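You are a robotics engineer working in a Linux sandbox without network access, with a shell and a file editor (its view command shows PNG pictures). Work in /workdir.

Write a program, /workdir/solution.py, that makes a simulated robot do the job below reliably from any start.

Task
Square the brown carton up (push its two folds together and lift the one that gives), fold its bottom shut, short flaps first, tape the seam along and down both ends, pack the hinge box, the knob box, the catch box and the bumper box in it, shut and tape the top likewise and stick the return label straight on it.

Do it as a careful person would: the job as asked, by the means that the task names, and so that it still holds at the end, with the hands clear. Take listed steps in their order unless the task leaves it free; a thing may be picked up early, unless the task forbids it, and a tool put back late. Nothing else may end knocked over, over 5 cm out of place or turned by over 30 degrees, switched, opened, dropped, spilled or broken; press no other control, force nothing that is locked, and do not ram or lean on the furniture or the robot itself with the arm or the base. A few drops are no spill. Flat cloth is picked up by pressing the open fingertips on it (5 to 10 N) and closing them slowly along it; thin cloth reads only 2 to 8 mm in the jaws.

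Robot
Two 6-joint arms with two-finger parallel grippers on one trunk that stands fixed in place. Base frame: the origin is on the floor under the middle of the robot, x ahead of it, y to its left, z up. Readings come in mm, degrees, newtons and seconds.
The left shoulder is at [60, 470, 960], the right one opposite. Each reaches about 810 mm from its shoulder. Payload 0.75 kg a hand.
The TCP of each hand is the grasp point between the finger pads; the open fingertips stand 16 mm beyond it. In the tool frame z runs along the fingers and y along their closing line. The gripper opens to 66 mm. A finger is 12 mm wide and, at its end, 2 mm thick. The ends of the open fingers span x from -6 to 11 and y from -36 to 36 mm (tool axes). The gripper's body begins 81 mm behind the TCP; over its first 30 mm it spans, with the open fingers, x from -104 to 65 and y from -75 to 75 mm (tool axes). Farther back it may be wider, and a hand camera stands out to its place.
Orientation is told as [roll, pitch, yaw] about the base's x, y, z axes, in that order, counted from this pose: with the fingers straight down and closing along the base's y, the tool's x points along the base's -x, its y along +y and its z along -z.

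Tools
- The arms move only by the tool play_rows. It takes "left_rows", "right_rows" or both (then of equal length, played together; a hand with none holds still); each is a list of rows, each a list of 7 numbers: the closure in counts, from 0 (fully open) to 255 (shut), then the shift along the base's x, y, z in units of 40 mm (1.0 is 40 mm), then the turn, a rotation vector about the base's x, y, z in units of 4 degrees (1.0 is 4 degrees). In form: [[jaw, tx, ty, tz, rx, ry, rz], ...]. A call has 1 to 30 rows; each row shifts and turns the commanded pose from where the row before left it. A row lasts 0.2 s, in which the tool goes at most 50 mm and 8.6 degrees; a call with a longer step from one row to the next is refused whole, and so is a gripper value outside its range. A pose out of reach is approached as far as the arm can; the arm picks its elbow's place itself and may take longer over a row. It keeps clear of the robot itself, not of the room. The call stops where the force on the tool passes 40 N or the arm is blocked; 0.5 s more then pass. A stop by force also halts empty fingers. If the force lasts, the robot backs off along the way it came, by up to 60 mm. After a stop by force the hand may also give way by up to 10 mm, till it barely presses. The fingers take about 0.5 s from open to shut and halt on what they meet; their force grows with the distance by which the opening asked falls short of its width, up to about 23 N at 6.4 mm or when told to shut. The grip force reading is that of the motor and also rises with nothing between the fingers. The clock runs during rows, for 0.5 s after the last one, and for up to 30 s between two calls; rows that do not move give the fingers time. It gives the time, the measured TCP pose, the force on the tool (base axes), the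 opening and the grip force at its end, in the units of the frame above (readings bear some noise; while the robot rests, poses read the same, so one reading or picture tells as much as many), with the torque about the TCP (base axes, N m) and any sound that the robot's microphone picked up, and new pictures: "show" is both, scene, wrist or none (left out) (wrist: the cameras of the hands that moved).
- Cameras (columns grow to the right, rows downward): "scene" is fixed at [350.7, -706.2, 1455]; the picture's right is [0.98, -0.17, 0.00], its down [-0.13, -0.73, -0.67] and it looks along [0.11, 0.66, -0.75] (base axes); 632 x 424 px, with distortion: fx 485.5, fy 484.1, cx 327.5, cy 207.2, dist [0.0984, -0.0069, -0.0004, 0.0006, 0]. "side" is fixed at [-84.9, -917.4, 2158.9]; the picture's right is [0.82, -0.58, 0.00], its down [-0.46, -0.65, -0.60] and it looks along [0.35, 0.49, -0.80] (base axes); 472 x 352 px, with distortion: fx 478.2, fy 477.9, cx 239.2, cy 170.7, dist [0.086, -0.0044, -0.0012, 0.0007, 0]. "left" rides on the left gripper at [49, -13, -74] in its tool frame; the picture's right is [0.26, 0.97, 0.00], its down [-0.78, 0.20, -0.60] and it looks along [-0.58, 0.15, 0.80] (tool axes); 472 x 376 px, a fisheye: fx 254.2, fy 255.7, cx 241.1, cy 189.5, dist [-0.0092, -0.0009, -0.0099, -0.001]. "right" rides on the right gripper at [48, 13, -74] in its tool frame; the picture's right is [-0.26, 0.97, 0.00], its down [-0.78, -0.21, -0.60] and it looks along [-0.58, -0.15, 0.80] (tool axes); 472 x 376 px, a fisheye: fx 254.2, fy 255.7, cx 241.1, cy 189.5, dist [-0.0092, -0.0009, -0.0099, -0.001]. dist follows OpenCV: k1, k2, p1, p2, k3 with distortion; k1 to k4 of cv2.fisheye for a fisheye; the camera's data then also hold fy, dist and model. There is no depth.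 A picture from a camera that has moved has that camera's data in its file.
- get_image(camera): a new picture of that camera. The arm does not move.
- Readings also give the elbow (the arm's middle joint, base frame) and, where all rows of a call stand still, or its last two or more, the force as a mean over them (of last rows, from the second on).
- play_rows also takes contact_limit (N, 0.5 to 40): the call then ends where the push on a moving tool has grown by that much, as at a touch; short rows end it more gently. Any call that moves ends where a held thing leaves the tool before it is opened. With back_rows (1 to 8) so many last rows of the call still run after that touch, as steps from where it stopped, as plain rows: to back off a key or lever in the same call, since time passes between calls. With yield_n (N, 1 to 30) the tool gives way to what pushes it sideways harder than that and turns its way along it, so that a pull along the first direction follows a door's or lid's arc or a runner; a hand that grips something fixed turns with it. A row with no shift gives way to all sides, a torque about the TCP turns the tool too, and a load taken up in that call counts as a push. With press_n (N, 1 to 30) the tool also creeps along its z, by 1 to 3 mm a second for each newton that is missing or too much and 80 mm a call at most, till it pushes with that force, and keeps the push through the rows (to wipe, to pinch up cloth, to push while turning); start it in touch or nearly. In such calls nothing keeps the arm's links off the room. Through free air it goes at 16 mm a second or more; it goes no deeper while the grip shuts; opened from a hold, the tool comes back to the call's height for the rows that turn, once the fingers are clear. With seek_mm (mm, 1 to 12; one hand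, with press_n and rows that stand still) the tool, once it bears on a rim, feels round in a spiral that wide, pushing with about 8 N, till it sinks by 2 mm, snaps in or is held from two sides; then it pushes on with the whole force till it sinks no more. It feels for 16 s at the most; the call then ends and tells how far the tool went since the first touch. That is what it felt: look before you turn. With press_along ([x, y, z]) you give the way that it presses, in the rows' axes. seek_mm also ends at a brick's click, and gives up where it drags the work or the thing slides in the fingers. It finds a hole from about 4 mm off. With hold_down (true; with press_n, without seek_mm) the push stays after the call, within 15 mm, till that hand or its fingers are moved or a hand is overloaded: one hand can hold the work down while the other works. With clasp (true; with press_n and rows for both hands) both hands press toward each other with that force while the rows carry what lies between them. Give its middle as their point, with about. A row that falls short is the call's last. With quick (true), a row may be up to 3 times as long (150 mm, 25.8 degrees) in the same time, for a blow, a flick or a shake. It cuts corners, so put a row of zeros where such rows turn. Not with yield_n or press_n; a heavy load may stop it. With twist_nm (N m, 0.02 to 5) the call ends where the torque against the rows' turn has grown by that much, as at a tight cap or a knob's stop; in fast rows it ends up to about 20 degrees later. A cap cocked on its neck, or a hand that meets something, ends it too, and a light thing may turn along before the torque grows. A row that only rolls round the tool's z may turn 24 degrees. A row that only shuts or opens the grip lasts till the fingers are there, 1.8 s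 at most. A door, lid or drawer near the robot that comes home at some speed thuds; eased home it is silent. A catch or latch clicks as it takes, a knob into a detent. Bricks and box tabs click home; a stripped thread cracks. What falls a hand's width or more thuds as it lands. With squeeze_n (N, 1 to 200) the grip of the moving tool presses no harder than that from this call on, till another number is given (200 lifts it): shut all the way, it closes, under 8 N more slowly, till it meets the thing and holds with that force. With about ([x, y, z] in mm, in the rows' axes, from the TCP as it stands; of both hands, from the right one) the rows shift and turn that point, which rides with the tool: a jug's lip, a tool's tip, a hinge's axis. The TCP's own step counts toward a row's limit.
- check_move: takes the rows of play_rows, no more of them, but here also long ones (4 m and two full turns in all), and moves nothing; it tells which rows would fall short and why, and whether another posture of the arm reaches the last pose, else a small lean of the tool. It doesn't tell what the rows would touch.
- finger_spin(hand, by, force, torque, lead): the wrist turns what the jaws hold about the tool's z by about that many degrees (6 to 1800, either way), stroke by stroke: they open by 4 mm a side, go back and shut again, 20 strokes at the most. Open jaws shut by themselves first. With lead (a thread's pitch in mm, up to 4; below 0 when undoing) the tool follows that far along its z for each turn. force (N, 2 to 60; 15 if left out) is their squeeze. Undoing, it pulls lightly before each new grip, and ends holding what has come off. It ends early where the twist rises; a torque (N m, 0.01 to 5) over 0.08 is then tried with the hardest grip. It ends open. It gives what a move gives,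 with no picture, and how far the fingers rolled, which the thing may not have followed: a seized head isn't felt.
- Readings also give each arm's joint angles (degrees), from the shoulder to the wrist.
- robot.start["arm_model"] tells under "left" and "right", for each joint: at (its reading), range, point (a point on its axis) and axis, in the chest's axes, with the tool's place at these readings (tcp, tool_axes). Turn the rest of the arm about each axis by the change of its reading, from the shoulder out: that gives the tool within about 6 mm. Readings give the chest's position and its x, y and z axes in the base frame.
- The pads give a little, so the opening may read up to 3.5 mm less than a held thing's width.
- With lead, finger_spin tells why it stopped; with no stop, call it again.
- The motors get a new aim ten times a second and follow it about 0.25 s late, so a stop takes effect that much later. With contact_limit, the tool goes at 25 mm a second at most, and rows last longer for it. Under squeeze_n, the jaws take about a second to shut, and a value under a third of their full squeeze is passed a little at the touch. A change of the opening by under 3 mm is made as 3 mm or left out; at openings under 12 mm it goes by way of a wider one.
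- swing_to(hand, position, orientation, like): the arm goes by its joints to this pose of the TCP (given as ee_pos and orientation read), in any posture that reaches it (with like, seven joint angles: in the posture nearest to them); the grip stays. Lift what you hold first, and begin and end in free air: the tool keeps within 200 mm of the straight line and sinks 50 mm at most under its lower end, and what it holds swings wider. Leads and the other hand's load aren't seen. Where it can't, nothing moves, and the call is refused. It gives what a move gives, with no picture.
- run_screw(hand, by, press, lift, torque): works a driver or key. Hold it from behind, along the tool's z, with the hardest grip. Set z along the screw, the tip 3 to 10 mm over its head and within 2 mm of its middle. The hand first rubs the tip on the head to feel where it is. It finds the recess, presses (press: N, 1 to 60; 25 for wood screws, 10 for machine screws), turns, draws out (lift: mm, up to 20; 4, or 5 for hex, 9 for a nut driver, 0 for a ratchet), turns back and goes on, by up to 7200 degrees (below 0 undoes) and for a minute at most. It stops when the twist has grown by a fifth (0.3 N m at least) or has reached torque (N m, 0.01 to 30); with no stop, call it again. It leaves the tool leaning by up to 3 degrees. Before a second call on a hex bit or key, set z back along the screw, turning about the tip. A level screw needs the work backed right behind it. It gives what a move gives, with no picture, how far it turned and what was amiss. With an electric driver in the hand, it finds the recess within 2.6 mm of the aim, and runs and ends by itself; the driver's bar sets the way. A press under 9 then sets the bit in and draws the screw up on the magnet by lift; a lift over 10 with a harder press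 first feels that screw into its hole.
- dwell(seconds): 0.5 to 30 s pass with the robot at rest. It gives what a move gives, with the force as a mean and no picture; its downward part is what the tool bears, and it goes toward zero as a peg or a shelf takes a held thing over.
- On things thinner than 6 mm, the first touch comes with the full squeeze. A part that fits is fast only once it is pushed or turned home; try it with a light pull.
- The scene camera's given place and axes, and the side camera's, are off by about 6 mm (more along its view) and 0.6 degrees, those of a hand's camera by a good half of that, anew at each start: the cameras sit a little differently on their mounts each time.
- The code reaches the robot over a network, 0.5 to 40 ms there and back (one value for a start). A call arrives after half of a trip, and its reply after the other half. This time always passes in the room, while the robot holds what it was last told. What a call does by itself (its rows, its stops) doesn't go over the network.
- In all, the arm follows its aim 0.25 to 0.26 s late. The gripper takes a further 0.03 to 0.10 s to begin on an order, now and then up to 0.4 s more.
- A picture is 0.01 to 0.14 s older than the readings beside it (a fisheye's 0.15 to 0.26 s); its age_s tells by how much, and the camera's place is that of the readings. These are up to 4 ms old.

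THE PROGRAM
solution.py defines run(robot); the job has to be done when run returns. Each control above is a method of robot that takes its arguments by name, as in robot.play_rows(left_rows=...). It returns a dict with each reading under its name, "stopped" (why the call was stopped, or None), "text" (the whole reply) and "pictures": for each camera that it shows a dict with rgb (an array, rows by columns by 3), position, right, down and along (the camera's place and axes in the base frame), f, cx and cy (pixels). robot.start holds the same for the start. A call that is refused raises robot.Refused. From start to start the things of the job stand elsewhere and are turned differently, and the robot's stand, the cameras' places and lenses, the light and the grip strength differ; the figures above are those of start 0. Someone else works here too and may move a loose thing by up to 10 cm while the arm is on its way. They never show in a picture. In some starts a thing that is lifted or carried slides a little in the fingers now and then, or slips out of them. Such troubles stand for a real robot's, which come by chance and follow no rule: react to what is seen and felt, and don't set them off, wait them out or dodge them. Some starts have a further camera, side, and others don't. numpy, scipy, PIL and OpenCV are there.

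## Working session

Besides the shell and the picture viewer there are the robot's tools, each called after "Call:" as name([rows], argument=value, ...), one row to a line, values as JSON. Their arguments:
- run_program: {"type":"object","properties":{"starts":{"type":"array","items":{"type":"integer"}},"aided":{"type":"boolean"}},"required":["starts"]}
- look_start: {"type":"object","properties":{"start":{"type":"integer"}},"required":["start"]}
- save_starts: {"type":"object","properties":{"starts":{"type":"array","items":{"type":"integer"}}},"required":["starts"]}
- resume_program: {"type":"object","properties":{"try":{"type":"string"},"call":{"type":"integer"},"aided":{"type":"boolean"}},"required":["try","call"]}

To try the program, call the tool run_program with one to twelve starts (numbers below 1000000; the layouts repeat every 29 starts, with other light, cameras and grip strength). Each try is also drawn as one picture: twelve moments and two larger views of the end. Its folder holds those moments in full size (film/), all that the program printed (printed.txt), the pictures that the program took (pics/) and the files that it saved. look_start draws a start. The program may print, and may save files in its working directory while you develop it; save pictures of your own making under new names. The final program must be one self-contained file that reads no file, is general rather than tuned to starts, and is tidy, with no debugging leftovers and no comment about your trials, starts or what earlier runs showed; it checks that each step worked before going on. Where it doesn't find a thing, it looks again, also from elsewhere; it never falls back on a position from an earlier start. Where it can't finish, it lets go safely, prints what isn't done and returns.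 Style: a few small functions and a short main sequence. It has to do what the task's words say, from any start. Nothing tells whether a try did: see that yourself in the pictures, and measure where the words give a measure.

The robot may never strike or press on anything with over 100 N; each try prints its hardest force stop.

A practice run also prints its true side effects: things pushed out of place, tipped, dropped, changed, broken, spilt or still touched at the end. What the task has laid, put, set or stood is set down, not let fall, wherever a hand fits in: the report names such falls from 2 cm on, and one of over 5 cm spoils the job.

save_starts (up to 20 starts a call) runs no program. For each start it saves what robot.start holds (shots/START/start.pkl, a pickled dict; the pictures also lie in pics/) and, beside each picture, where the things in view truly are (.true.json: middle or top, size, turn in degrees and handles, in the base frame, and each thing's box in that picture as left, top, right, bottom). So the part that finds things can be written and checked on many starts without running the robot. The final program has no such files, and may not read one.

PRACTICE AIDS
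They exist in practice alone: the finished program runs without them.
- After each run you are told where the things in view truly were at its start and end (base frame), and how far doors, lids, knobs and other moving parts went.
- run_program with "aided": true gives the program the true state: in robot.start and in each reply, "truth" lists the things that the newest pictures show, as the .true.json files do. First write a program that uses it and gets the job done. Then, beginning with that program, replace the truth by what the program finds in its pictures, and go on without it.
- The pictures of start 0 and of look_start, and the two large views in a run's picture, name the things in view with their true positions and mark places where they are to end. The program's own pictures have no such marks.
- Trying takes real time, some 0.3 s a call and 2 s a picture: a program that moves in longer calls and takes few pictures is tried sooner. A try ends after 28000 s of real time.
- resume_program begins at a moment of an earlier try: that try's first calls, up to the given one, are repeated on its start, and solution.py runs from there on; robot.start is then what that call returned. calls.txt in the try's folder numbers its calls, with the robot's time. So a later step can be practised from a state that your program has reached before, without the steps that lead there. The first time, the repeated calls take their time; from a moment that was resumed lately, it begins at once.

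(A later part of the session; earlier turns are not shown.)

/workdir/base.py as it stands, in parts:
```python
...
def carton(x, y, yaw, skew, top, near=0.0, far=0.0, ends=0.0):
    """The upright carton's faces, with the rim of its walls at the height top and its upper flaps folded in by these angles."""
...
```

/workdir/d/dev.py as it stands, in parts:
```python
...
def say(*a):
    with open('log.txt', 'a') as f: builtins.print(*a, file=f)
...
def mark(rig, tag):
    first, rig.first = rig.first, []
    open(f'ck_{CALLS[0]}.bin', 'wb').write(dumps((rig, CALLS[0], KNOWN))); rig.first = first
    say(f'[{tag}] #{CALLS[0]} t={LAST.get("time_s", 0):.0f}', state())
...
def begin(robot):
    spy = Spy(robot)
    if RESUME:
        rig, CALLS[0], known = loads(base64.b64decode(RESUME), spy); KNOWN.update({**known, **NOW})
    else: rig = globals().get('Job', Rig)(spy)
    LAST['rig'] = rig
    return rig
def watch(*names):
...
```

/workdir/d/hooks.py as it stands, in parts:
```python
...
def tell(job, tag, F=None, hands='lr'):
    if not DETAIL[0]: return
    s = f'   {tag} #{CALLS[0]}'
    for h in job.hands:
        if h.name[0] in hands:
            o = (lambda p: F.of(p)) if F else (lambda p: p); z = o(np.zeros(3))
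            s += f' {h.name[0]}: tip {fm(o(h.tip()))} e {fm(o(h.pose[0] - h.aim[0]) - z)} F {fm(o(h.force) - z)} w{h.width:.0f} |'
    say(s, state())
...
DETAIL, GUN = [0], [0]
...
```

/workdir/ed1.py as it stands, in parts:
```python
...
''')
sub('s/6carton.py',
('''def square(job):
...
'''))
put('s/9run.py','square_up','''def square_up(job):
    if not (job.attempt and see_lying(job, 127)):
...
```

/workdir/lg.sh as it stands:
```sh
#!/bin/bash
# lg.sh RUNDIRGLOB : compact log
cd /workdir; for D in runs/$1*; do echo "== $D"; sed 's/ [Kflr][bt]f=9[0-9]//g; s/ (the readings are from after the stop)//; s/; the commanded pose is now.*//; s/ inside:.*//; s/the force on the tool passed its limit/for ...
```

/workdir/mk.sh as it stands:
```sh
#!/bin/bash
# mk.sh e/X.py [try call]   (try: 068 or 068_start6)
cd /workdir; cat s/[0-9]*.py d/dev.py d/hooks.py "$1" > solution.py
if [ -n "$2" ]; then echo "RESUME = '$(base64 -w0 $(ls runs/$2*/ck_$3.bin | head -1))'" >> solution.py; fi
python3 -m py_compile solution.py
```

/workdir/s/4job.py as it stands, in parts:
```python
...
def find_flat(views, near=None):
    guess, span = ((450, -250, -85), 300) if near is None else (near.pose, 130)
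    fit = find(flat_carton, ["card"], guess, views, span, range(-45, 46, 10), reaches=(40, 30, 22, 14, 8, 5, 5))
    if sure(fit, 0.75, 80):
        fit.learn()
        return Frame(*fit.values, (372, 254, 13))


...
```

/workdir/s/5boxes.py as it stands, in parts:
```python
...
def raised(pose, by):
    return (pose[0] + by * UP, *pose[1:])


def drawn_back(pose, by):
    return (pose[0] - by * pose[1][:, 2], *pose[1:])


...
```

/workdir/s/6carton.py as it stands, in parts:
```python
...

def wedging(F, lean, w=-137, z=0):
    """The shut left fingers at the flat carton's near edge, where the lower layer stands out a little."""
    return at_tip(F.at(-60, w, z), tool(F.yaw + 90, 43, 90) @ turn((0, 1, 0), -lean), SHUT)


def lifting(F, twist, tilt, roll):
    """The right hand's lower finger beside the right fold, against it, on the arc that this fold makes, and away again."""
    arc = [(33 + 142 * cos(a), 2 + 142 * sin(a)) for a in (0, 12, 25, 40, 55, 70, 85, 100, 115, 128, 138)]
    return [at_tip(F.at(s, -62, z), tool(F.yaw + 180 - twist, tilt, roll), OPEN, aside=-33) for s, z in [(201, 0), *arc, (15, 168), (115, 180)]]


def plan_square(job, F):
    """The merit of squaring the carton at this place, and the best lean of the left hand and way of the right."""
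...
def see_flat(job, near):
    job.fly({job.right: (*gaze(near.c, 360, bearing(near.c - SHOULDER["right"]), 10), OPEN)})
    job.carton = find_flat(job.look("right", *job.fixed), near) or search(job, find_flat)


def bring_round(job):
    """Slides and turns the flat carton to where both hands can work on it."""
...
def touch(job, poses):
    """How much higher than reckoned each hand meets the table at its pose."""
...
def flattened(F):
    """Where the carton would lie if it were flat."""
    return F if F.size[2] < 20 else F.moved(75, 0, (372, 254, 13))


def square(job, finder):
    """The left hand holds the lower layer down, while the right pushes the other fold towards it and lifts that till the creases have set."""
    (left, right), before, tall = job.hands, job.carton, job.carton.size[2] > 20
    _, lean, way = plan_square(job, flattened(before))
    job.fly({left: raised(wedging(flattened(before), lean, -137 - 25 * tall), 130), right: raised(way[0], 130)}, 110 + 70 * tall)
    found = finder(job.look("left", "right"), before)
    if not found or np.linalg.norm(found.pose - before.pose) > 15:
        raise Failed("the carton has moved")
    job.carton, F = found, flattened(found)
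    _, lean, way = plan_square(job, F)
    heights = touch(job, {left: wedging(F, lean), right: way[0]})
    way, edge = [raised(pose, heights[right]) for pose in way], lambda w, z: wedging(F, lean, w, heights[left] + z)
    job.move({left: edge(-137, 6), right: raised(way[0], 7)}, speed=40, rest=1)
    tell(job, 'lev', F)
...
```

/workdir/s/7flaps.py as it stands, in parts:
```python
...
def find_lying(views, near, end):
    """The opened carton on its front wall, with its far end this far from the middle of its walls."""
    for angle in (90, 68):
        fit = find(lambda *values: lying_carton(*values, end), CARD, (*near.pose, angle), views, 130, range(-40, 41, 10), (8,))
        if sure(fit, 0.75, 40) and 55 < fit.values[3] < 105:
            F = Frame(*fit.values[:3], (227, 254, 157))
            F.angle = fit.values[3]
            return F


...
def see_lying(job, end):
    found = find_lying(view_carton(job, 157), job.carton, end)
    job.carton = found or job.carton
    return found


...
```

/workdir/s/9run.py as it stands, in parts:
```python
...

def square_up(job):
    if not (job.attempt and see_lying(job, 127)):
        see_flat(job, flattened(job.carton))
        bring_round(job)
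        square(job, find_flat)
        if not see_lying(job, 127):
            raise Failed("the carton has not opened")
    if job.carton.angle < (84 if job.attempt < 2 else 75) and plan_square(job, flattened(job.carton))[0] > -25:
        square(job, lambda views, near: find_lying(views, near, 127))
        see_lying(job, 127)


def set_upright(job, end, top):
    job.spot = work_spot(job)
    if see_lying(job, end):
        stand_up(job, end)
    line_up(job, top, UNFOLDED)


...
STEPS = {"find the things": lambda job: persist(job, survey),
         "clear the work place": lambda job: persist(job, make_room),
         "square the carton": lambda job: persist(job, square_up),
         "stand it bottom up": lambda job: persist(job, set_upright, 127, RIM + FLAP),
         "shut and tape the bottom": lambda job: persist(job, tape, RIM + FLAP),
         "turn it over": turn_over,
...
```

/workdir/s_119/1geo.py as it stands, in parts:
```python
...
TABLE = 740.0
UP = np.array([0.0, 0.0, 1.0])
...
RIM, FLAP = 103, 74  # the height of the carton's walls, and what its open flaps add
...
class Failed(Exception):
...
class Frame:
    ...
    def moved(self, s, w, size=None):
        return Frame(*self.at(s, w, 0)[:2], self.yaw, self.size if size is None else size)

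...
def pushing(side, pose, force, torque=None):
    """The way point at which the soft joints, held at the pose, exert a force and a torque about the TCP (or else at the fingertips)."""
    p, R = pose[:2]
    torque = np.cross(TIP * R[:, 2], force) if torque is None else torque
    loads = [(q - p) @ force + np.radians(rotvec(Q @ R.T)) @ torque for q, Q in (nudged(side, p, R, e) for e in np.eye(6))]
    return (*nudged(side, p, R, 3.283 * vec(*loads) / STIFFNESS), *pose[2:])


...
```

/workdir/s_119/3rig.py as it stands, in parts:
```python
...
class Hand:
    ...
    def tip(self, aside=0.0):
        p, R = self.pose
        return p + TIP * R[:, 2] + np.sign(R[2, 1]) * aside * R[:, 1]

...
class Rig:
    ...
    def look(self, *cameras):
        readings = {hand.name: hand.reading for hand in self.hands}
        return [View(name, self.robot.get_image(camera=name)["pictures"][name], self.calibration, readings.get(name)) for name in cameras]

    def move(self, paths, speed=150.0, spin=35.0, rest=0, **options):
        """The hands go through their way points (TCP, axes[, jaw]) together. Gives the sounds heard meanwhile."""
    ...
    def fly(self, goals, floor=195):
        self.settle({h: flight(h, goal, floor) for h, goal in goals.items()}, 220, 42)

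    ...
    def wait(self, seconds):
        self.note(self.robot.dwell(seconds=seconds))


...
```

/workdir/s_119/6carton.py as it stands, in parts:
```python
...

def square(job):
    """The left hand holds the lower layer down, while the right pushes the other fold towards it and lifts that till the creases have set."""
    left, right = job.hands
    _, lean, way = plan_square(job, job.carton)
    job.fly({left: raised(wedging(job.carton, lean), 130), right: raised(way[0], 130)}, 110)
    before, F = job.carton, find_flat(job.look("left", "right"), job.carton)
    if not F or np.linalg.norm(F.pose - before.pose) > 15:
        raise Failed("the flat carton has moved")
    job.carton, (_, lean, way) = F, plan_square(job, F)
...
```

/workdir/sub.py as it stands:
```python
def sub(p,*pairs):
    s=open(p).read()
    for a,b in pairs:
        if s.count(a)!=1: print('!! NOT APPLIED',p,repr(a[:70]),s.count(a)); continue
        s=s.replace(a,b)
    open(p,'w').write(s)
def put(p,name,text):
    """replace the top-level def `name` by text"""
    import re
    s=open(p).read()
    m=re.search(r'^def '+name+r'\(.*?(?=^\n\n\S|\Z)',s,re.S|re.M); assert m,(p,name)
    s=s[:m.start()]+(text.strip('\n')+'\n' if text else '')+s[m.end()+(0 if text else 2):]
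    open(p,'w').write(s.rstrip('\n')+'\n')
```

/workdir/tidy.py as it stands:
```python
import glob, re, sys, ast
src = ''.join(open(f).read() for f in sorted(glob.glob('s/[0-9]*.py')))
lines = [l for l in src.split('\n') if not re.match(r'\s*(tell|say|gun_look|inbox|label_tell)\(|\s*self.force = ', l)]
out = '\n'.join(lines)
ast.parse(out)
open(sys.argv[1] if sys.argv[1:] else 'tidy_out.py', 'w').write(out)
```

```bash
cd /workdir; sed -i 's/for angle in (90, 68):/for angle in (90, 60, 35):/; s/55 < fit.values\[3\] < 105/20 < fit.values[3] < 105/' s/7flaps.py
cat > e/sq3.py <<'E'
def run(robot):
    job = begin(robot); DETAIL[0] = 1; job.attempt = 1
    square_up(job); job.attempt = 0
    for step in list(STEPS)[3:4]:
        say('==', step); STEPS[step](job); mark(job, 'step')
cv2.setNumThreads(1)
E
./mk.sh e/sq3.py 121_start138 63
```

```text
(no output)
```

Call:
resume_program(try="121_start138", call=63, aided=true)

```text
start 138: the program crashed; ended at 135 s after 8 calls; force stops 0; side effects: none; picture: runs/122_start138/film.png
truly, at the start (base frame, mm): brown carton middle [319.0, -41.0, 742.0], turned -74.0 degrees; hinge box middle [409.0, 166.0, 755.0], turned -175.0 degrees; brown carton inside top [276.0, -54.0, 818.0], turned -74.0 degrees; knob box middle [333.0, 383.0, 760.0], turned 152.0 degrees; catch box middle [531.0, 121.0, 754.0], turned -169.0 degrees; bumper box middle [350.0, 277.0, 752.0], turned -70.0 degrees; return label middle [523.0, 255.0, 815.0], turned -84.0 degrees; label feeder middle [549.0, 257.0, 777.0], turned -84.0 degrees; brown carton back wall middle [361.0, -185.0, 751.0], turned to 178.0 degrees (shut 90.0, open 0.0); brown carton left wall middle [309.0, -8.0, 748.0], turned to 2.0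 degrees (shut 90.0, open 0.0); brown carton front top flap middle [405.0, -17.0, 742.0], turned to 0.0 degrees (shut 90.0, open 0.0); brown carton left top flap middle [391.0, 16.0, 748.0], turned to 0.0 degrees (shut 90.0, open 0.0); brown carton back top flap middle [446.0, -161.0, 751.0], turned to 0.0 degrees (shut 90.0, open 0.0); brown carton front bottom flap middle [234.0, -66.0, 742.0], turned to 0.0 degrees (shut 90.0, open 0.0); brown carton left bottom flap middle [228.0, -31.0, 748.0], turned to 0.0 degrees (shut 90.0, open 0.0); brown carton back bottom flap middle [275.0, -210.0, 751.0], turned to 0.0 degrees (shut 90.0, open 0.0)
truly, at the end (base frame, mm): brown carton middle [492.0, -8.0, 742.0], turned -112.0 degrees; hinge box middle [409.0, 166.0, 755.0], turned -175.0 degrees; brown carton inside top [451.0, 9.0, 819.0], turned -112.0 degrees; knob box middle [333.0, 383.0, 760.0], turned 152.0 degrees; catch box middle [292.0, 196.0, 754.0], turned 89.0 degrees; bumper box middle [350.0, 277.0, 752.0], turned -70.0 degrees; return label middle [523.0, 255.0, 815.0], turned -84.0 degrees; brown carton back bottom flap middle [371.0, -70.0, 855.0], turned to -0.7 degrees (shut 90.0, open 0.0); brown carton left bottom flap middle [436.0, 79.0, 799.0], turned to 1.4 degrees (shut 90.0, open 0.0); brown carton right bottom flap middle [352.0, -127.0, 797.0], turned to 0.0 degrees (shut 90.0, open 0.0); brown carton right wall middle [430.0, -159.0, 797.0], turned to 46.6 degrees (shut 90.0, open 0.0); brown carton front bottom flap middle [410.0, 26.0, 742.0], turned to -0.1 degrees (shut 90.0, open 0.0); brown carton back wall middle [453.0, -103.0, 855.0], turned to 133.4 degrees (shut 90.0, open 0.0); brown carton left wall middle [515.0, 47.0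, 800.0], turned to 46.6 degrees (shut 90.0, open 0.0); brown carton right top flap middle [509.0, -191.0, 797.0], turned to 0.0 degrees (shut 90.0, open 0.0); brown carton back top flap middle [535.0, -137.0, 854.0], turned to 0.0 degrees (shut 90.0, open 0.0)
truly, parts that move: brown carton back wall turns from 90 (shut) to 0 (open) degrees: 178 at the start, 82.9 to 178 on the way, 133.4 at the end; brown carton left wall turns from 90 (shut) to 0 (open) degrees: 2 at the start, 2 to 97.1 on the way, 46.6 at the end; brown carton front top flap turns from 90 (shut) to 0 (open) degrees: 0 at the start, 0 to 0.1 on the way, 0.1 at the end; brown carton left top flap turns from 90 (shut) to 0 (open) degrees: 0 at the start, 0 to 0 on the way, 0 at the end; brown carton back top flap turns from 90 (shut) to 0 (open) degrees: 0 at the start, 0 to 0 on the way, 0 at the end; brown carton front bottom flap turns from 90 (shut) to 0 (open) degrees: 0 at the start, -0.1 to 1.9 on the way, -0.1 at the end; brown carton left bottom flap turns from 90 (shut) to 0 (open) degrees: 0 at the start, 0 to 2.6 on the way, 1.4 at the end; brown carton back bottom flap turns from 90 (shut) to 0 (open) degrees: 0 at the start, -0.7 to 0 on the way, -0.7 at the end
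Traceback (most recent call last):
  File "solution.py", line 1898, in run
    square_up(job); job.attempt = 0
    ~~~~~~~~~^^^^^
  File "solution.py", line 1662, in square_up
    square(job, lambda views, near: find_lying(views, near, 127))
    ~~~~~~^^^^^^^^^^^^^^^^^^^^^^^^^^^^^^^^^^^^^^^^^^^^^^^^^^^^^^^
  File "solution.py", line 1775, in w
    try: return f(rig, *a, **k)
                ~^^^^^^^^^^^^^^
  File "solution.py", line 927, in square
    raise Failed("the carton has moved")
<run_path>.Failed: the carton has moved
```

```bash
cd /workdir; W=200 ./lg.sh 122_ | grep -v ' rd \|held \|there\|pick\|carry '
```

```text
== runs/122_start138
  #71_2 lying  None err False 0.75/59 52
  FAILED square the carton has moved
[square] #71 t=135  lw=47 carton:492,-8,742 y-112
    try: return f(rig, *a, **k)
                ~^^^^^^^^^^^^^^
  File "solution.py", line 927, in square
    raise Failed("the carton has moved")
<run_path>.Failed: the carton has moved
```

```bash
cd /workdir; cat > ed3.py <<'E'
from sub import *
sub('s/6carton.py',('def square(job, finder):','def square(job):'),
('found = finder(job.look("left", "right"), before)','found = before if tall else find_flat(job.look("left", "right"), before)'))
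sub('s/9run.py',('square(job, find_flat)','square(job)'),('square(job, lambda views, near: find_lying(views, near, 127))','square(job)'))
E
python3 ed3.py; ./mk.sh e/sq3.py 121_start138 63
```

```text
(no output)
```

Call:
resume_program(try="121_start138", call=63, aided=true)

```text
start 138: the program crashed; ended at 150 s after 14 calls; force stops 1, the hardest at 46 N; side effects: return carton back bottom is still touched; return carton right bottom is still touched; picture: runs/123_start138/film.png
truly, at the start (base frame, mm): brown carton middle [319.0, -41.0, 742.0], turned -74.0 degrees; hinge box middle [409.0, 166.0, 755.0], turned -175.0 degrees; brown carton inside top [276.0, -54.0, 818.0], turned -74.0 degrees; knob box middle [333.0, 383.0, 760.0], turned 152.0 degrees; catch box middle [531.0, 121.0, 754.0], turned -169.0 degrees; bumper box middle [350.0, 277.0, 752.0], turned -70.0 degrees; return label middle [523.0, 255.0, 815.0], turned -84.0 degrees; label feeder middle [549.0, 257.0, 777.0], turned -84.0 degrees; brown carton back wall middle [361.0, -185.0, 751.0], turned to 178.0 degrees (shut 90.0, open 0.0); brown carton left wall middle [309.0, -8.0, 748.0], turned to 2.0 degrees (shut 90.0, open 0.0); brown carton front top flap middle [405.0, -17.0, 742.0], turned to 0.0 degrees (shut 90.0, open 0.0); brown carton left top flap middle [391.0, 16.0, 748.0], turned to 0.0 degrees (shut 90.0, open 0.0); brown carton back top flap middle [446.0, -161.0, 751.0], turned to 0.0 degrees (shut 90.0, open 0.0); brown carton front bottom flap middle [234.0, -66.0, 742.0], turned to 0.0 degrees (shut 90.0, open 0.0); brown carton left bottom flap middle [228.0, -31.0, 748.0], turned to 0.0 degrees (shut 90.0, open 0.0); brown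 carton back bottom flap middle [275.0, -210.0, 751.0], turned to 0.0 degrees (shut 90.0, open 0.0)
truly, at the end (base frame, mm): brown carton middle [520.0, 14.0, 759.0], turned -103.0 degrees; hinge box middle [409.0, 170.0, 755.0], turned -173.0 degrees; brown carton inside top [480.0, 35.0, 835.0], turned -103.0 degrees; knob box middle [333.0, 383.0, 760.0], turned 152.0 degrees; catch box middle [292.0, 196.0, 754.0], turned 89.0 degrees; bumper box middle [350.0, 277.0, 752.0], turned -70.0 degrees; return label middle [523.0, 255.0, 815.0], turned -84.0 degrees; brown carton front bottom flap middle [434.0, 33.0, 759.0], turned to -0.8 degrees (shut 90.0, open 0.0); brown carton right bottom flap middle [405.0, -114.0, 840.0], turned to 0.8 degrees (shut 90.0, open 0.0); brown carton left bottom flap middle [453.0, 100.0, 808.0], turned to 1.5 degrees (shut 90.0, open 0.0); brown carton right wall middle [488.0, -133.0, 839.0], turned to 48.2 degrees (shut 90.0, open 0.0); brown carton back bottom flap middle [417.0, -46.0, 888.0], turned to 1.5 degrees (shut 90.0, open 0.0); brown carton left wall middle [536.0, 82.0, 808.0], turned to 48.2 degrees (shut 90.0, open 0.0); brown carton back wall middle [503.0, -65.0, 888.0], turned to 131.8 degrees (shut 90.0, open 0.0); brown carton right top flap middle [571.0, -152.0, 839.0], turned to 0.0 degrees (shut 90.0, open 0.0); brown carton front top flap middle [607.0, -6.0, 758.0], turned to 0.3 degrees (shut 90.0, open 0.0)
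truly, parts that move: brown carton back wall turns from 90 (shut) to 0 (open) degrees: 178 at the start, 131.8 to 178 on the way, 131.8 at the end; brown carton left wall turns from 90 (shut) to 0 (open) degrees: 2 at the start, 2 to 48.2 on the way, 48.2 at the end; brown carton front top flap turns from 90 (shut) to 0 (open) degrees: 0 at the start, 0 to 0.3 on the way, 0.3 at the end; brown carton left top flap turns from 90 (shut) to 0 (open) degrees: 0 at the start, 0 to 0 on the way, 0 at the end; brown carton back top flap turns from 90 (shut) to 0 (open) degrees: 0 at the start, 0 to 0 on the way, 0 at the end; brown carton front bottom flap turns from 90 (shut) to 0 (open) degrees: 0 at the start, -0.8 to 0 on the way, -0.8 at the end; brown carton left bottom flap turns from 90 (shut) to 0 (open) degrees: 0 at the start, 0 to 1.8 on the way, 1.5 at the end; brown carton back bottom flap turns from 90 (shut) to 0 (open) degrees: 0 at the start, -0.7 to 2.5 on the way, 1.5 at the end
Traceback (most recent call last):
  File "solution.py", line 1898, in run
    square_up(job); job.attempt = 0
    ~~~~~~~~~^^^^^
  File "solution.py", line 1662, in square_up
    square(job)
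    ~~~~~~^^^^^
  File "solution.py", line 1775, in w
    try: return f(rig, *a, **k)
                ~^^^^^^^^^^^^^^
  File "solution.py", line 943, in square
    job.move({right: way[4:11]}, speed=100)
    ~~~~~~~~^^^^^^^^^^^^^^^^^^^^^^^^^^^^^^^
  File "solution.py", line 1851, in _checked
    return _move(job, paths, *a, **k)
  File "solution.py", line 543, in move
    raise Failed(f"a move was stopped: {stop}")
<run_path>.Failed: a move was stopped: stopped in row 7 (left hand): the force on the tool passed its limit at 46 N (the readings are from after the stop); the commanded pose is now the measured one
```

```bash
cd /workdir; W=200 ./lg.sh 123_ | grep -v ' rd \|held \|there\|pick\|carry '
```

```text
== runs/123_start138
   lev #73 l: tip -61,-137,7 e -1,-0,-1 F -2,-3,2 w0 | r: tip 174,-62,35 e -1,0,1 F -0,0,2 w66 |  lw=47 carton:492,-8,742 y-112
   in #74 l: tip -60,-115,9 e 0,-1,1 F -2,-3,3 w0 |  lw=46 carton:492,-8,742 y-112
   pressed 3.0 #75 l: tip -61,-116,5 e 7,4,15 F 0,-1,15 w0 |  lw=45 carton:492,-8,742 y-112
   25 #76 l: tip -64,-113,7 e 4,7,17 F -3,-3,17 w0 | r: tip 147,-61,76 e 10,1,-12 F 3,4,-13 w65 |  Kbf=2 lbf=2 lw=47 carton:497,-4,744 y-111 t1
  #77 STOP ['square:23', 'square_up:8'] row 7 (left hand): force at 46 N; the commanded
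  FAILED square a move was stopped: row 7 (left hand): force at 46 N
[square] #77 t=150  lw=48 carton:520,14,759 y-103 t9
  File "solution.py", line 1851, in _checked
    return _move(job, paths, *a, **k)
  File "solution.py", line 543, in move
    raise Failed(f"a move was stopped: {stop}")
<run_path>.Failed: a move was stopped: stopped in row 7 (left hand): the force on the tool passed its limit at 46 N (the readings are from after the stop); the commanded pose is now the measured one
```

```bash
cd /workdir; cat > ed4.py <<'E'
from sub import *
sub('s/6carton.py',
('''def wedging(F, lean''','''ARC = (0, 12, 25, 40, 55, 70, 85, 100, 115, 128, 138)  # the angles of the short walls on the way up


def wedging(F, lean'''),
('for a in (0, 12, 25, 40, 55, 70, 85, 100, 115, 128, 138)]','for a in ARC]'))
put('s/6carton.py','square','''def pin(job, F, lean, height):
    """The left fingers slide over the edge of the lower layer, and press on it. Gives their way back."""
    hand, edge = job.left, lambda w, z: wedging(F, lean, w, height + z)
    job.move({hand: edge(-137, 6)}, speed=40, rest=1)
    job.move({hand: edge(-114, 6)}, speed=40, rest=1)
    job.move({hand: pushing("left", edge(-114, 3.5), 2 * F.v - 10 * UP)}, speed=20, rest=2)
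    tell(job, 'pressed %.1f' % (hand.tip()[2] - TABLE - height), F, 'l')
    if not 1.2 < hand.tip()[2] - TABLE - height < 6.5:
        raise Failed("the left fingers missed the carton's lower layer")
    return [edge(-118, 12), edge(-150, 30), edge(-160, 120)]


def push_over(job, way, back):
    """The right hand takes the fold well past square, and keeps it there till the creases have set. Then both hands leave."""
    job.move({job.right: way[:-3]}, speed=100)
    with suppress(Failed):  # the carton may go no farther
        job.move({job.right: way[-3]}, speed=30)
    job.wait(12)
    tell(job, '135', job.carton)
    job.move({job.right: way[-2:]})
    job.move({job.left: back})


def square(job):
    """The left hand holds the lower layer down, while the right pushes the other fold towards it and lifts that."""
    left, right = job.hands
    _, lean, way = plan_square(job, job.carton)
    job.fly({left: raised(wedging(job.carton, lean), 130), right: raised(way[0], 130)}, 110)
    before, F = job.carton, find_flat(job.look("left", "right"), job.carton)
    if not F or np.linalg.norm(F.pose - before.pose) > 15:
        raise Failed("the flat carton has moved")
    job.carton, (_, lean, way) = F, plan_square(job, F)
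    heights = touch(job, {left: wedging(F, lean), right: way[0]})
    way = [raised(pose, heights[right]) for pose in way]
    job.move({right: raised(way[0], 7)}, speed=40, rest=1)
    back = pin(job, F, lean, heights[left])
    job.move({right: [raised(way[1], 3), *way[2:4]]}, speed=45, rest=1)
    job.carton = F.moved(-75, 10, (227, 254, 157))
    push_over(job, way[4:], back)


def square_further(job):
    """Pushes the carton, which still leans, over once more."""
    (left, right), F = job.hands, flattened(job.carton)
    _, lean, way = plan_square(job, F)
    way = way[sum(a < job.carton.angle - 5 for a in ARC):]
    job.fly({left: raised(wedging(F, lean, -162), 130), right: drawn_back(way[0], 55)}, 180)
    push_over(job, way, pin(job, F, lean, touch(job, {left: wedging(F, lean)})[left]))
''')
put('s/9run.py','square_up','''def square_up(job):
    if not (job.attempt and see_lying(job, 127)):
        see_flat(job, flattened(job.carton))
        bring_round(job)
        square(job)
        if not see_lying(job, 127):
            raise Failed("the carton has not opened")
    if job.carton.angle < 84 - 3 * job.attempt:
        square_further(job)
        if not see_lying(job, 127) or job.carton.angle < 78:
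            raise Failed("the carton is not square")
''')
E
python3 ed4.py; ./mk.sh e/sq3.py 121_start138 63
```

```text
(no output)
```

Call:
resume_program(try="121_start138", call=63, aided=true)

```text
start 138: the program crashed; ended at 148 s after 13 calls; force stops 0; side effects: return carton right bottom is still touched; return carton back bottom is still touched; picture: runs/124_start138/film.png
truly, at the start (base frame, mm): brown carton middle [319.0, -41.0, 742.0], turned -74.0 degrees; hinge box middle [409.0, 166.0, 755.0], turned -175.0 degrees; brown carton inside top [276.0, -54.0, 818.0], turned -74.0 degrees; knob box middle [333.0, 383.0, 760.0], turned 152.0 degrees; catch box middle [531.0, 121.0, 754.0], turned -169.0 degrees; bumper box middle [350.0, 277.0, 752.0], turned -70.0 degrees; return label middle [523.0, 255.0, 815.0], turned -84.0 degrees; label feeder middle [549.0, 257.0, 777.0], turned -84.0 degrees; brown carton back wall middle [361.0, -185.0, 751.0], turned to 178.0 degrees (shut 90.0, open 0.0); brown carton left wall middle [309.0, -8.0, 748.0], turned to 2.0 degrees (shut 90.0, open 0.0); brown carton front top flap middle [405.0, -17.0, 742.0], turned to 0.0 degrees (shut 90.0, open 0.0); brown carton left top flap middle [391.0, 16.0, 748.0], turned to 0.0 degrees (shut 90.0, open 0.0); brown carton back top flap middle [446.0, -161.0, 751.0], turned to 0.0 degrees (shut 90.0, open 0.0); brown carton front bottom flap middle [234.0, -66.0, 742.0], turned to 0.0 degrees (shut 90.0, open 0.0); brown carton left bottom flap middle [228.0, -31.0, 748.0], turned to 0.0 degrees (shut 90.0, open 0.0); brown carton back bottom flap middle [275.0, -210.0, 751.0], turned to 0.0 degrees (shut 90.0, open 0.0)
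truly, at the end (base frame, mm): brown carton middle [545.0, 55.0, 744.0], turned -102.0 degrees; hinge box middle [408.0, 196.0, 755.0], turned -150.0 degrees; brown carton inside top [501.0, 65.0, 821.0], turned -102.0 degrees; knob box middle [333.0, 383.0, 760.0], turned 152.0 degrees; catch box middle [292.0, 196.0, 754.0], turned 89.0 degrees; bumper box middle [350.0, 277.0, 752.0], turned -70.0 degrees; return label middle [523.0, 255.0, 815.0], turned -84.0 degrees; brown carton front bottom flap middle [458.0, 73.0, 744.0], turned to 0.4 degrees (shut 90.0, open 0.0); brown carton right bottom flap middle [429.0, -86.0, 803.0], turned to 0.1 degrees (shut 90.0, open 0.0); brown carton left bottom flap middle [474.0, 132.0, 800.0], turned to 1.5 degrees (shut 90.0, open 0.0); brown carton back bottom flap middle [438.0, -25.0, 858.0], turned to 2.1 degrees (shut 90.0, open 0.0); brown carton right wall middle [512.0, -103.0, 803.0], turned to 47.4 degrees (shut 90.0, open 0.0); brown carton back wall middle [525.0, -43.0, 860.0], turned to 132.6 degrees (shut 90.0, open 0.0); brown carton left wall middle [557.0, 115.0, 801.0], turned to 47.4 degrees (shut 90.0, open 0.0); brown carton right top flap middle [595.0, -120.0, 802.0], turned to 0.0 degrees (shut 90.0, open 0.0); brown carton back top flap middle [612.0, -61.0, 860.0], turned to 0.0 degrees (shut 90.0, open 0.0)
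truly, parts that move: brown carton back wall turns from 90 (shut) to 0 (open) degrees: 178 at the start, 132.6 to 178 on the way, 132.6 at the end; brown carton left wall turns from 90 (shut) to 0 (open) degrees: 2 at the start, 2 to 47.4 on the way, 47.4 at the end; brown carton front top flap turns from 90 (shut) to 0 (open) degrees: 0 at the start, 0 to 0.3 on the way, 0.3 at the end; brown carton left top flap turns from 90 (shut) to 0 (open) degrees: 0 at the start, 0 to 0 on the way, 0 at the end; brown carton back top flap turns from 90 (shut) to 0 (open) degrees: 0 at the start, 0 to 0 on the way, 0 at the end; brown carton front bottom flap turns from 90 (shut) to 0 (open) degrees: 0 at the start, -0.1 to 0.4 on the way, 0.4 at the end; brown carton left bottom flap turns from 90 (shut) to 0 (open) degrees: 0 at the start, 0 to 1.5 on the way, 1.5 at the end; brown carton back bottom flap turns from 90 (shut) to 0 (open) degrees: 0 at the start, -0.7 to 2.1 on the way, 2.1 at the end
Traceback (most recent call last):
  File "solution.py", line 1919, in run
    square_up(job); job.attempt = 0
    ~~~~~~~~~^^^^^
  File "solution.py", line 1682, in square_up
    square_further(job)
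    ~~~~~~~~~~~~~~^^^^^
  File "solution.py", line 970, in square_further
    push_over(job, way, pin(job, F, lean, touch(job, {left: wedging(F, lean)})[left]))
    ~~~~~~~~~^^^^^^^^^^^^^^^^^^^^^^^^^^^^^^^^^^^^^^^^^^^^^^^^^^^^^^^^^^^^^^^^^^^^^^^^^
  File "solution.py", line 937, in push_over
    job.move({job.right: way[:-3]}, speed=100)
    ~~~~~~~~^^^^^^^^^^^^^^^^^^^^^^^^^^^^^^^^^^
  File "solution.py", line 1872, in _checked
    return _move(job, paths, *a, **k)
  File "solution.py", line 543, in move
    raise Failed(f"a move was stopped: {stop}")
<run_path>.Failed: a move was stopped: stopped in row 13 (right hand): the arm was blocked; the commanded pose is now the measured one
```

```bash
cd /workdir; W=200 ./lg.sh 124_ | grep -v ' rd \|held \|there\|pick\|carry '
```

```text
== runs/124_start138
   pressed 2.8 #75 l: tip -61,-115,5 e 7,5,15 F 1,0,12 w0 |  lw=45 carton:492,-8,742 y-112
  #76 STOP ['push_over:2', 'square_further:6'] row 13 (right hand): the arm was blocked
  File "solution.py", line 1872, in _checked
    return _move(job, paths, *a, **k)
  File "solution.py", line 543, in move
    raise Failed(f"a move was stopped: {stop}")
<run_path>.Failed: a move was stopped: stopped in row 13 (right hand): the arm was blocked; the commanded pose is now the measured one
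```

```bash
cd /workdir; cat > e/sq2.py <<'E'
_push = push_over
SHORT = [1]
def push_over(job, way, back):
    if SHORT[0]: way = way[:-3] + [way[-4]] + way[-2:]
    SHORT[0] = 0
    _push(job, way, back)
watch('square_further')
def run(robot):
    job = begin(robot); DETAIL[0] = 1
    for step in list(STEPS)[:2]:
        STEPS[step](job)
    square_up(job); set_upright(job, 127, RIM + FLAP); mark(job, 'end')
cv2.setNumThreads(1)
E
./mk.sh e/sq2.py
```

```text
(no output)
```

Call:
run_program(starts=[44,138], aided=true)

```text
start 44: the program ran to its end; ended at 162 s after 83 calls; force stops 0; side effects: none; picture: runs/125_start44/film.png
truly, at the start (base frame, mm): brown carton middle [428.0, -33.0, 742.0], turned -80.0 degrees; hinge box middle [375.0, 179.0, 755.0], turned -167.0 degrees; brown carton inside top [384.0, -40.0, 818.0], turned -80.0 degrees; knob box middle [308.0, 296.0, 760.0], turned -29.0 degrees; catch box middle [534.0, 162.0, 754.0], turned 122.0 degrees; bumper box middle [419.0, 286.0, 752.0], turned -36.0 degrees; return label middle [530.0, 322.0, 815.0], turned -93.0 degrees; brown carton left bottom flap middle [338.0, -13.0, 748.0], turned to 0.0 degrees (shut 90.0, open 0.0); brown carton front bottom flap middle [340.0, -48.0, 742.0], turned to 0.0 degrees (shut 90.0, open 0.0); brown carton left wall middle [421.0, 2.0, 748.0], turned to 2.0 degrees (shut 90.0, open 0.0); brown carton back bottom flap middle [366.0, -196.0, 751.0], turned to 0.0 degrees (shut 90.0, open 0.0); brown carton back wall middle [454.0, -180.0, 751.0], turned to 178.0 degrees (shut 90.0, open 0.0); brown carton left top flap middle [505.0, 17.0, 748.0], turned to 0.0 degrees (shut 90.0, open 0.0); brown carton front top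 flap middle [515.0, -17.0, 742.0], turned to 0.0 degrees (shut 90.0, open 0.0); label feeder middle [556.0, 320.0, 777.0], turned -93.0 degrees; brown carton right bottom flap middle [376.0, -230.0, 744.0], turned to -0.0 degrees (shut 90.0, open 0.0)
truly, at the end (base frame, mm): brown carton middle [319.0, -141.0, 866.0], turned -50.0 degrees; hinge box middle [375.0, 179.0, 755.0], turned -167.0 degrees; brown carton inside top [377.0, -91.0, 911.0], turned -50.0 degrees; knob box middle [308.0, 296.0, 760.0], turned -29.0 degrees; catch box middle [534.0, 162.0, 754.0], turned 122.0 degrees; bumper box middle [419.0, 286.0, 752.0], turned -36.0 degrees; return label middle [530.0, 322.0, 815.0], turned -93.0 degrees; brown carton left bottom flap middle [305.0, -6.0, 951.0], turned to 0.2 degrees (shut 90.0, open 0.0); brown carton front bottom flap middle [319.0, -141.0, 955.0], turned to 0.3 degrees (shut 90.0, open 0.0); brown carton back bottom flap middle [436.0, -41.0, 955.0], turned to 0.3 degrees (shut 90.0, open 0.0); brown carton left wall middle [305.0, -6.0, 866.0], turned to 89.8 degrees (shut 90.0, open 0.0); brown carton right bottom flap middle [449.0, -176.0, 951.0], turned to 1.5 degrees (shut 90.0, open 0.0); brown carton back wall middle [436.0, -41.0, 866.0], turned to 90.2 degrees (shut 90.0, open 0.0); brown carton right wall middle [450.0, -176.0, 866.0], turned to 89.8 degrees (shut 90.0, open 0.0); brown carton left top flap middle [305.0, -6.0, 782.0], turned to -0.0 degrees (shut 90.0, open 0.0); brown carton front top flap middle [319.0, -141.0, 778.0], turned to -0.3 degrees (shut 90.0, open 0.0)
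truly, parts that move: brown carton left bottom flap turns from 90 (shut) to 0 (open) degrees: 0 at the start, 0 to 0.2 on the way, 0.2 at the end; brown carton front bottom flap turns from 90 (shut) to 0 (open) degrees: 0 at the start, -1.4 to 0.6 on the way, 0.3 at the end; brown carton left wall turns from 90 (shut) to 0 (open) degrees: 2 at the start, 2 to 135 on the way, 89.8 at the end; brown carton back bottom flap turns from 90 (shut) to 0 (open) degrees: 0 at the start, -11.6 to 11.5 on the way, 0.3 at the end; brown carton back wall turns from 90 (shut) to 0 (open) degrees: 178 at the start, 45 to 178 on the way, 90.2 at the end; brown carton left top flap turns from 90 (shut) to 0 (open) degrees: 0 at the start, 0 to 0 on the way, -0 at the end; brown carton front top flap turns from 90 (shut) to 0 (open) degrees: 0 at the start, -0.3 to 0.6 on the way, -0.3 at the end; brown carton right bottom flap turns from 90 (shut) to 0 (open) degrees: -0 at the start, -0 to 4.2 on the way, 1.5 at the end

start 138: the program ran to its end; ended at 204 s after 110 calls; force stops 0; side effects: none; picture: runs/125_start138/film.png
truly, at the start (base frame, mm): brown carton middle [319.0, -41.0, 742.0], turned -74.0 degrees; hinge box middle [409.0, 166.0, 755.0], turned -175.0 degrees; brown carton inside top [276.0, -54.0, 818.0], turned -74.0 degrees; knob box middle [333.0, 383.0, 760.0], turned 152.0 degrees; catch box middle [531.0, 121.0, 754.0], turned -169.0 degrees; bumper box middle [350.0, 277.0, 752.0], turned -70.0 degrees; return label middle [523.0, 255.0, 815.0], turned -84.0 degrees; label feeder middle [549.0, 257.0, 777.0], turned -84.0 degrees; brown carton back wall middle [361.0, -185.0, 751.0], turned to 178.0 degrees (shut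 90.0, open 0.0); brown carton left wall middle [309.0, -8.0, 748.0], turned to 2.0 degrees (shut 90.0, open 0.0); brown carton front top flap middle [405.0, -17.0, 742.0], turned to 0.0 degrees (shut 90.0, open 0.0); brown carton left top flap middle [391.0, 16.0, 748.0], turned to 0.0 degrees (shut 90.0, open 0.0); brown carton back top flap middle [446.0, -161.0, 751.0], turned to 0.0 degrees (shut 90.0, open 0.0); brown carton front bottom flap middle [234.0, -66.0, 742.0], turned to 0.0 degrees (shut 90.0, open 0.0); brown carton left bottom flap middle [228.0, -31.0, 748.0], turned to 0.0 degrees (shut 90.0, open 0.0); brown carton back bottom flap middle [275.0, -210.0, 751.0], turned to 0.0 degrees (shut 90.0, open 0.0)
truly, at the end (base frame, mm): brown carton middle [319.0, -132.0, 866.0], turned -53.0 degrees; hinge box middle [409.0, 184.0, 755.0], turned -163.0 degrees; brown carton inside top [380.0, -86.0, 911.0], turned -53.0 degrees; knob box middle [333.0, 383.0, 760.0], turned 152.0 degrees; catch box middle [294.0, 199.0, 754.0], turned 90.0 degrees; bumper box middle [350.0, 277.0, 752.0], turned -70.0 degrees; return label middle [523.0, 255.0, 815.0], turned -84.0 degrees; brown carton left bottom flap middle [312.0, 5.0, 951.0], turned to 1.4 degrees (shut 90.0, open 0.0); brown carton front bottom flap middle [320.0, -132.0, 955.0], turned to 0.6 degrees (shut 90.0, open 0.0); brown carton back bottom flap middle [437.0, -35.0, 955.0], turned to 0.8 degrees (shut 90.0, open 0.0); brown carton left wall middle [311.0, 6.0, 866.0], turned to 92.4 degrees (shut 90.0, open 0.0); brown carton right bottom flap middle [445.0, -172.0, 951.0], turned to 1.5 degrees (shut 90.0, open 0.0); brown carton back wall middle [438.0, -35.0, 866.0], turned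 to 87.6 degrees (shut 90.0, open 0.0); brown carton right wall middle [446.0, -173.0, 866.0], turned to 92.4 degrees (shut 90.0, open 0.0); brown carton left top flap middle [311.0, 6.0, 782.0], turned to -0.0 degrees (shut 90.0, open 0.0); brown carton front top flap middle [320.0, -131.0, 778.0], turned to 2.0 degrees (shut 90.0, open 0.0)
truly, parts that move: brown carton back wall turns from 90 (shut) to 0 (open) degrees: 178 at the start, 45 to 178 on the way, 87.6 at the end; brown carton left wall turns from 90 (shut) to 0 (open) degrees: 2 at the start, 2 to 135 on the way, 92.4 at the end; brown carton front top flap turns from 90 (shut) to 0 (open) degrees: 0 at the start, 0 to 2 on the way, 2 at the end; brown carton left top flap turns from 90 (shut) to 0 (open) degrees: 0 at the start, 0 to 0 on the way, -0 at the end; brown carton back top flap turns from 90 (shut) to 0 (open) degrees: 0 at the start, 0 to 3.6 on the way, 0.7 at the end; brown carton front bottom flap turns from 90 (shut) to 0 (open) degrees: 0 at the start, -2.6 to 3.5 on the way, 0.6 at the end; brown carton left bottom flap turns from 90 (shut) to 0 (open) degrees: 0 at the start, 0 to 4.6 on the way, 1.4 at the end; brown carton back bottom flap turns from 90 (shut) to 0 (open) degrees: 0 at the start, -20.9 to 14 on the way, 0.8 at the end
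```

```bash
cd /workdir; W=200 ./lg.sh 125_ | grep -v ' rd \|held \|there\|pick\|carry '
```

```text
== runs/125_start138
[survey] #14 t=15  lw=2 carton:319,-41,742 y-74
[make_room] #32 t=54  lw=2
[bring_round] #54 t=94  lw=2
   pressed 2.8 #64 l: tip -60,-115,4 e 9,4,14 F 2,0,12 w0 |  lw=2 carton:490,-14,742 y-114
   135 #68 l: tip 13,-124,4 e 6,5,14 F 1,0,13 w0 | r: tip -6,-65,147 e -1,7,6 F 2,1,4 w66 |  fbf=4 lbf=5 lw=123 carton:492,-11,745 y-113 t4
[square] #70 t=134  lw=75 carton:492,-10,742 y-113
   pressed 2.8 #82 l: tip -62,-115,4 e 6,5,15 F -1,-1,13 w0 |  lw=75 carton:491,-9,742 y-114
   135 #85 l: tip 6,-111,5 e -1,10,15 F -3,-2,16 w0 | r: tip -24,-52,129 e -1,10,11 F 15,-3,13 w66 |  Kbf=-12 fbf=-2 lbf=4 lw=135 rbf=6 carton:499,-2,743 y-112 t1
[square_further] #87 t=174  lw=92 carton:498,-1,742 y-112
   pinched #101 r: tip -1,-91,178 e -3,5,6 F -11,-1,0 w4 |  Kbf=-21 lw=93 carton:498,-1,742 y-113 t1
[stand_up] #105 t=200  lw=92 carton:319,-132,866 y-53 t90
[end] #110 t=204  ftf=2 lw=92 carton:319,-132,866 y-53 t90
== runs/125_start44
[survey] #14 t=15  lw=2 carton:428,-33,742 y-80
[make_room] #14 t=15  lw=2 carton:428,-33,742 y-80
[bring_round] #27 t=50  lw=2 carton:485,-74,742 y-108
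   pressed 2.5 #37 l: tip -60,-116,3 e 12,1,17 F -3,-4,18 w0 |  lw=2 carton:493,-79,742 y-110
   135 #41 l: tip 14,-125,4 e 10,2,17 F -2,-4,17 w0 | r: tip -4,-71,134 e 3,1,0 F 4,-1,2 w66 |  lw=129 carton:495,-77,742 y-109
[square] #43 t=89  lw=83 carton:494,-75,742 y-110
   pressed 2.8 #55 l: tip -61,-116,4 e 10,1,17 F 0,-2,14 w0 |  lw=83 carton:494,-75,742 y-110
   135 #58 l: tip 6,-111,4 e 3,7,17 F -1,-1,15 w0 | r: tip -24,-52,125 e 1,10,11 F 13,-3,12 w66 |  Kbf=-8 lw=135 rbf=4 carton:502,-67,742 y-108 t1
[square_further] #60 t=130  lw=92 carton:500,-66,742 y-108
   pinched #74 r: tip 3,-89,175 e 1,7,1 F -0,1,-3 w3 |  Kbf=-12 lw=91 carton:495,-63,746 y-109 t4
[stand_up] #78 t=158  lw=90 carton:319,-141,866 y-50 t90
[end] #83 t=161  lw=90 carton:319,-141,866 y-50 t90
```

```bash
cd /workdir; python3 tidy.py solution.py; rm -rf s_126; cp -r s s_126; cp solution.py s_126/solution_tidy.txt; wc -l solution.py; python3 -m pyflakes solution.py 2>&1 | head; grep -n 'say(\|tell(' solution.py | head
```

```text
1698 solution.py
python3.13: No module named pyflakes
```

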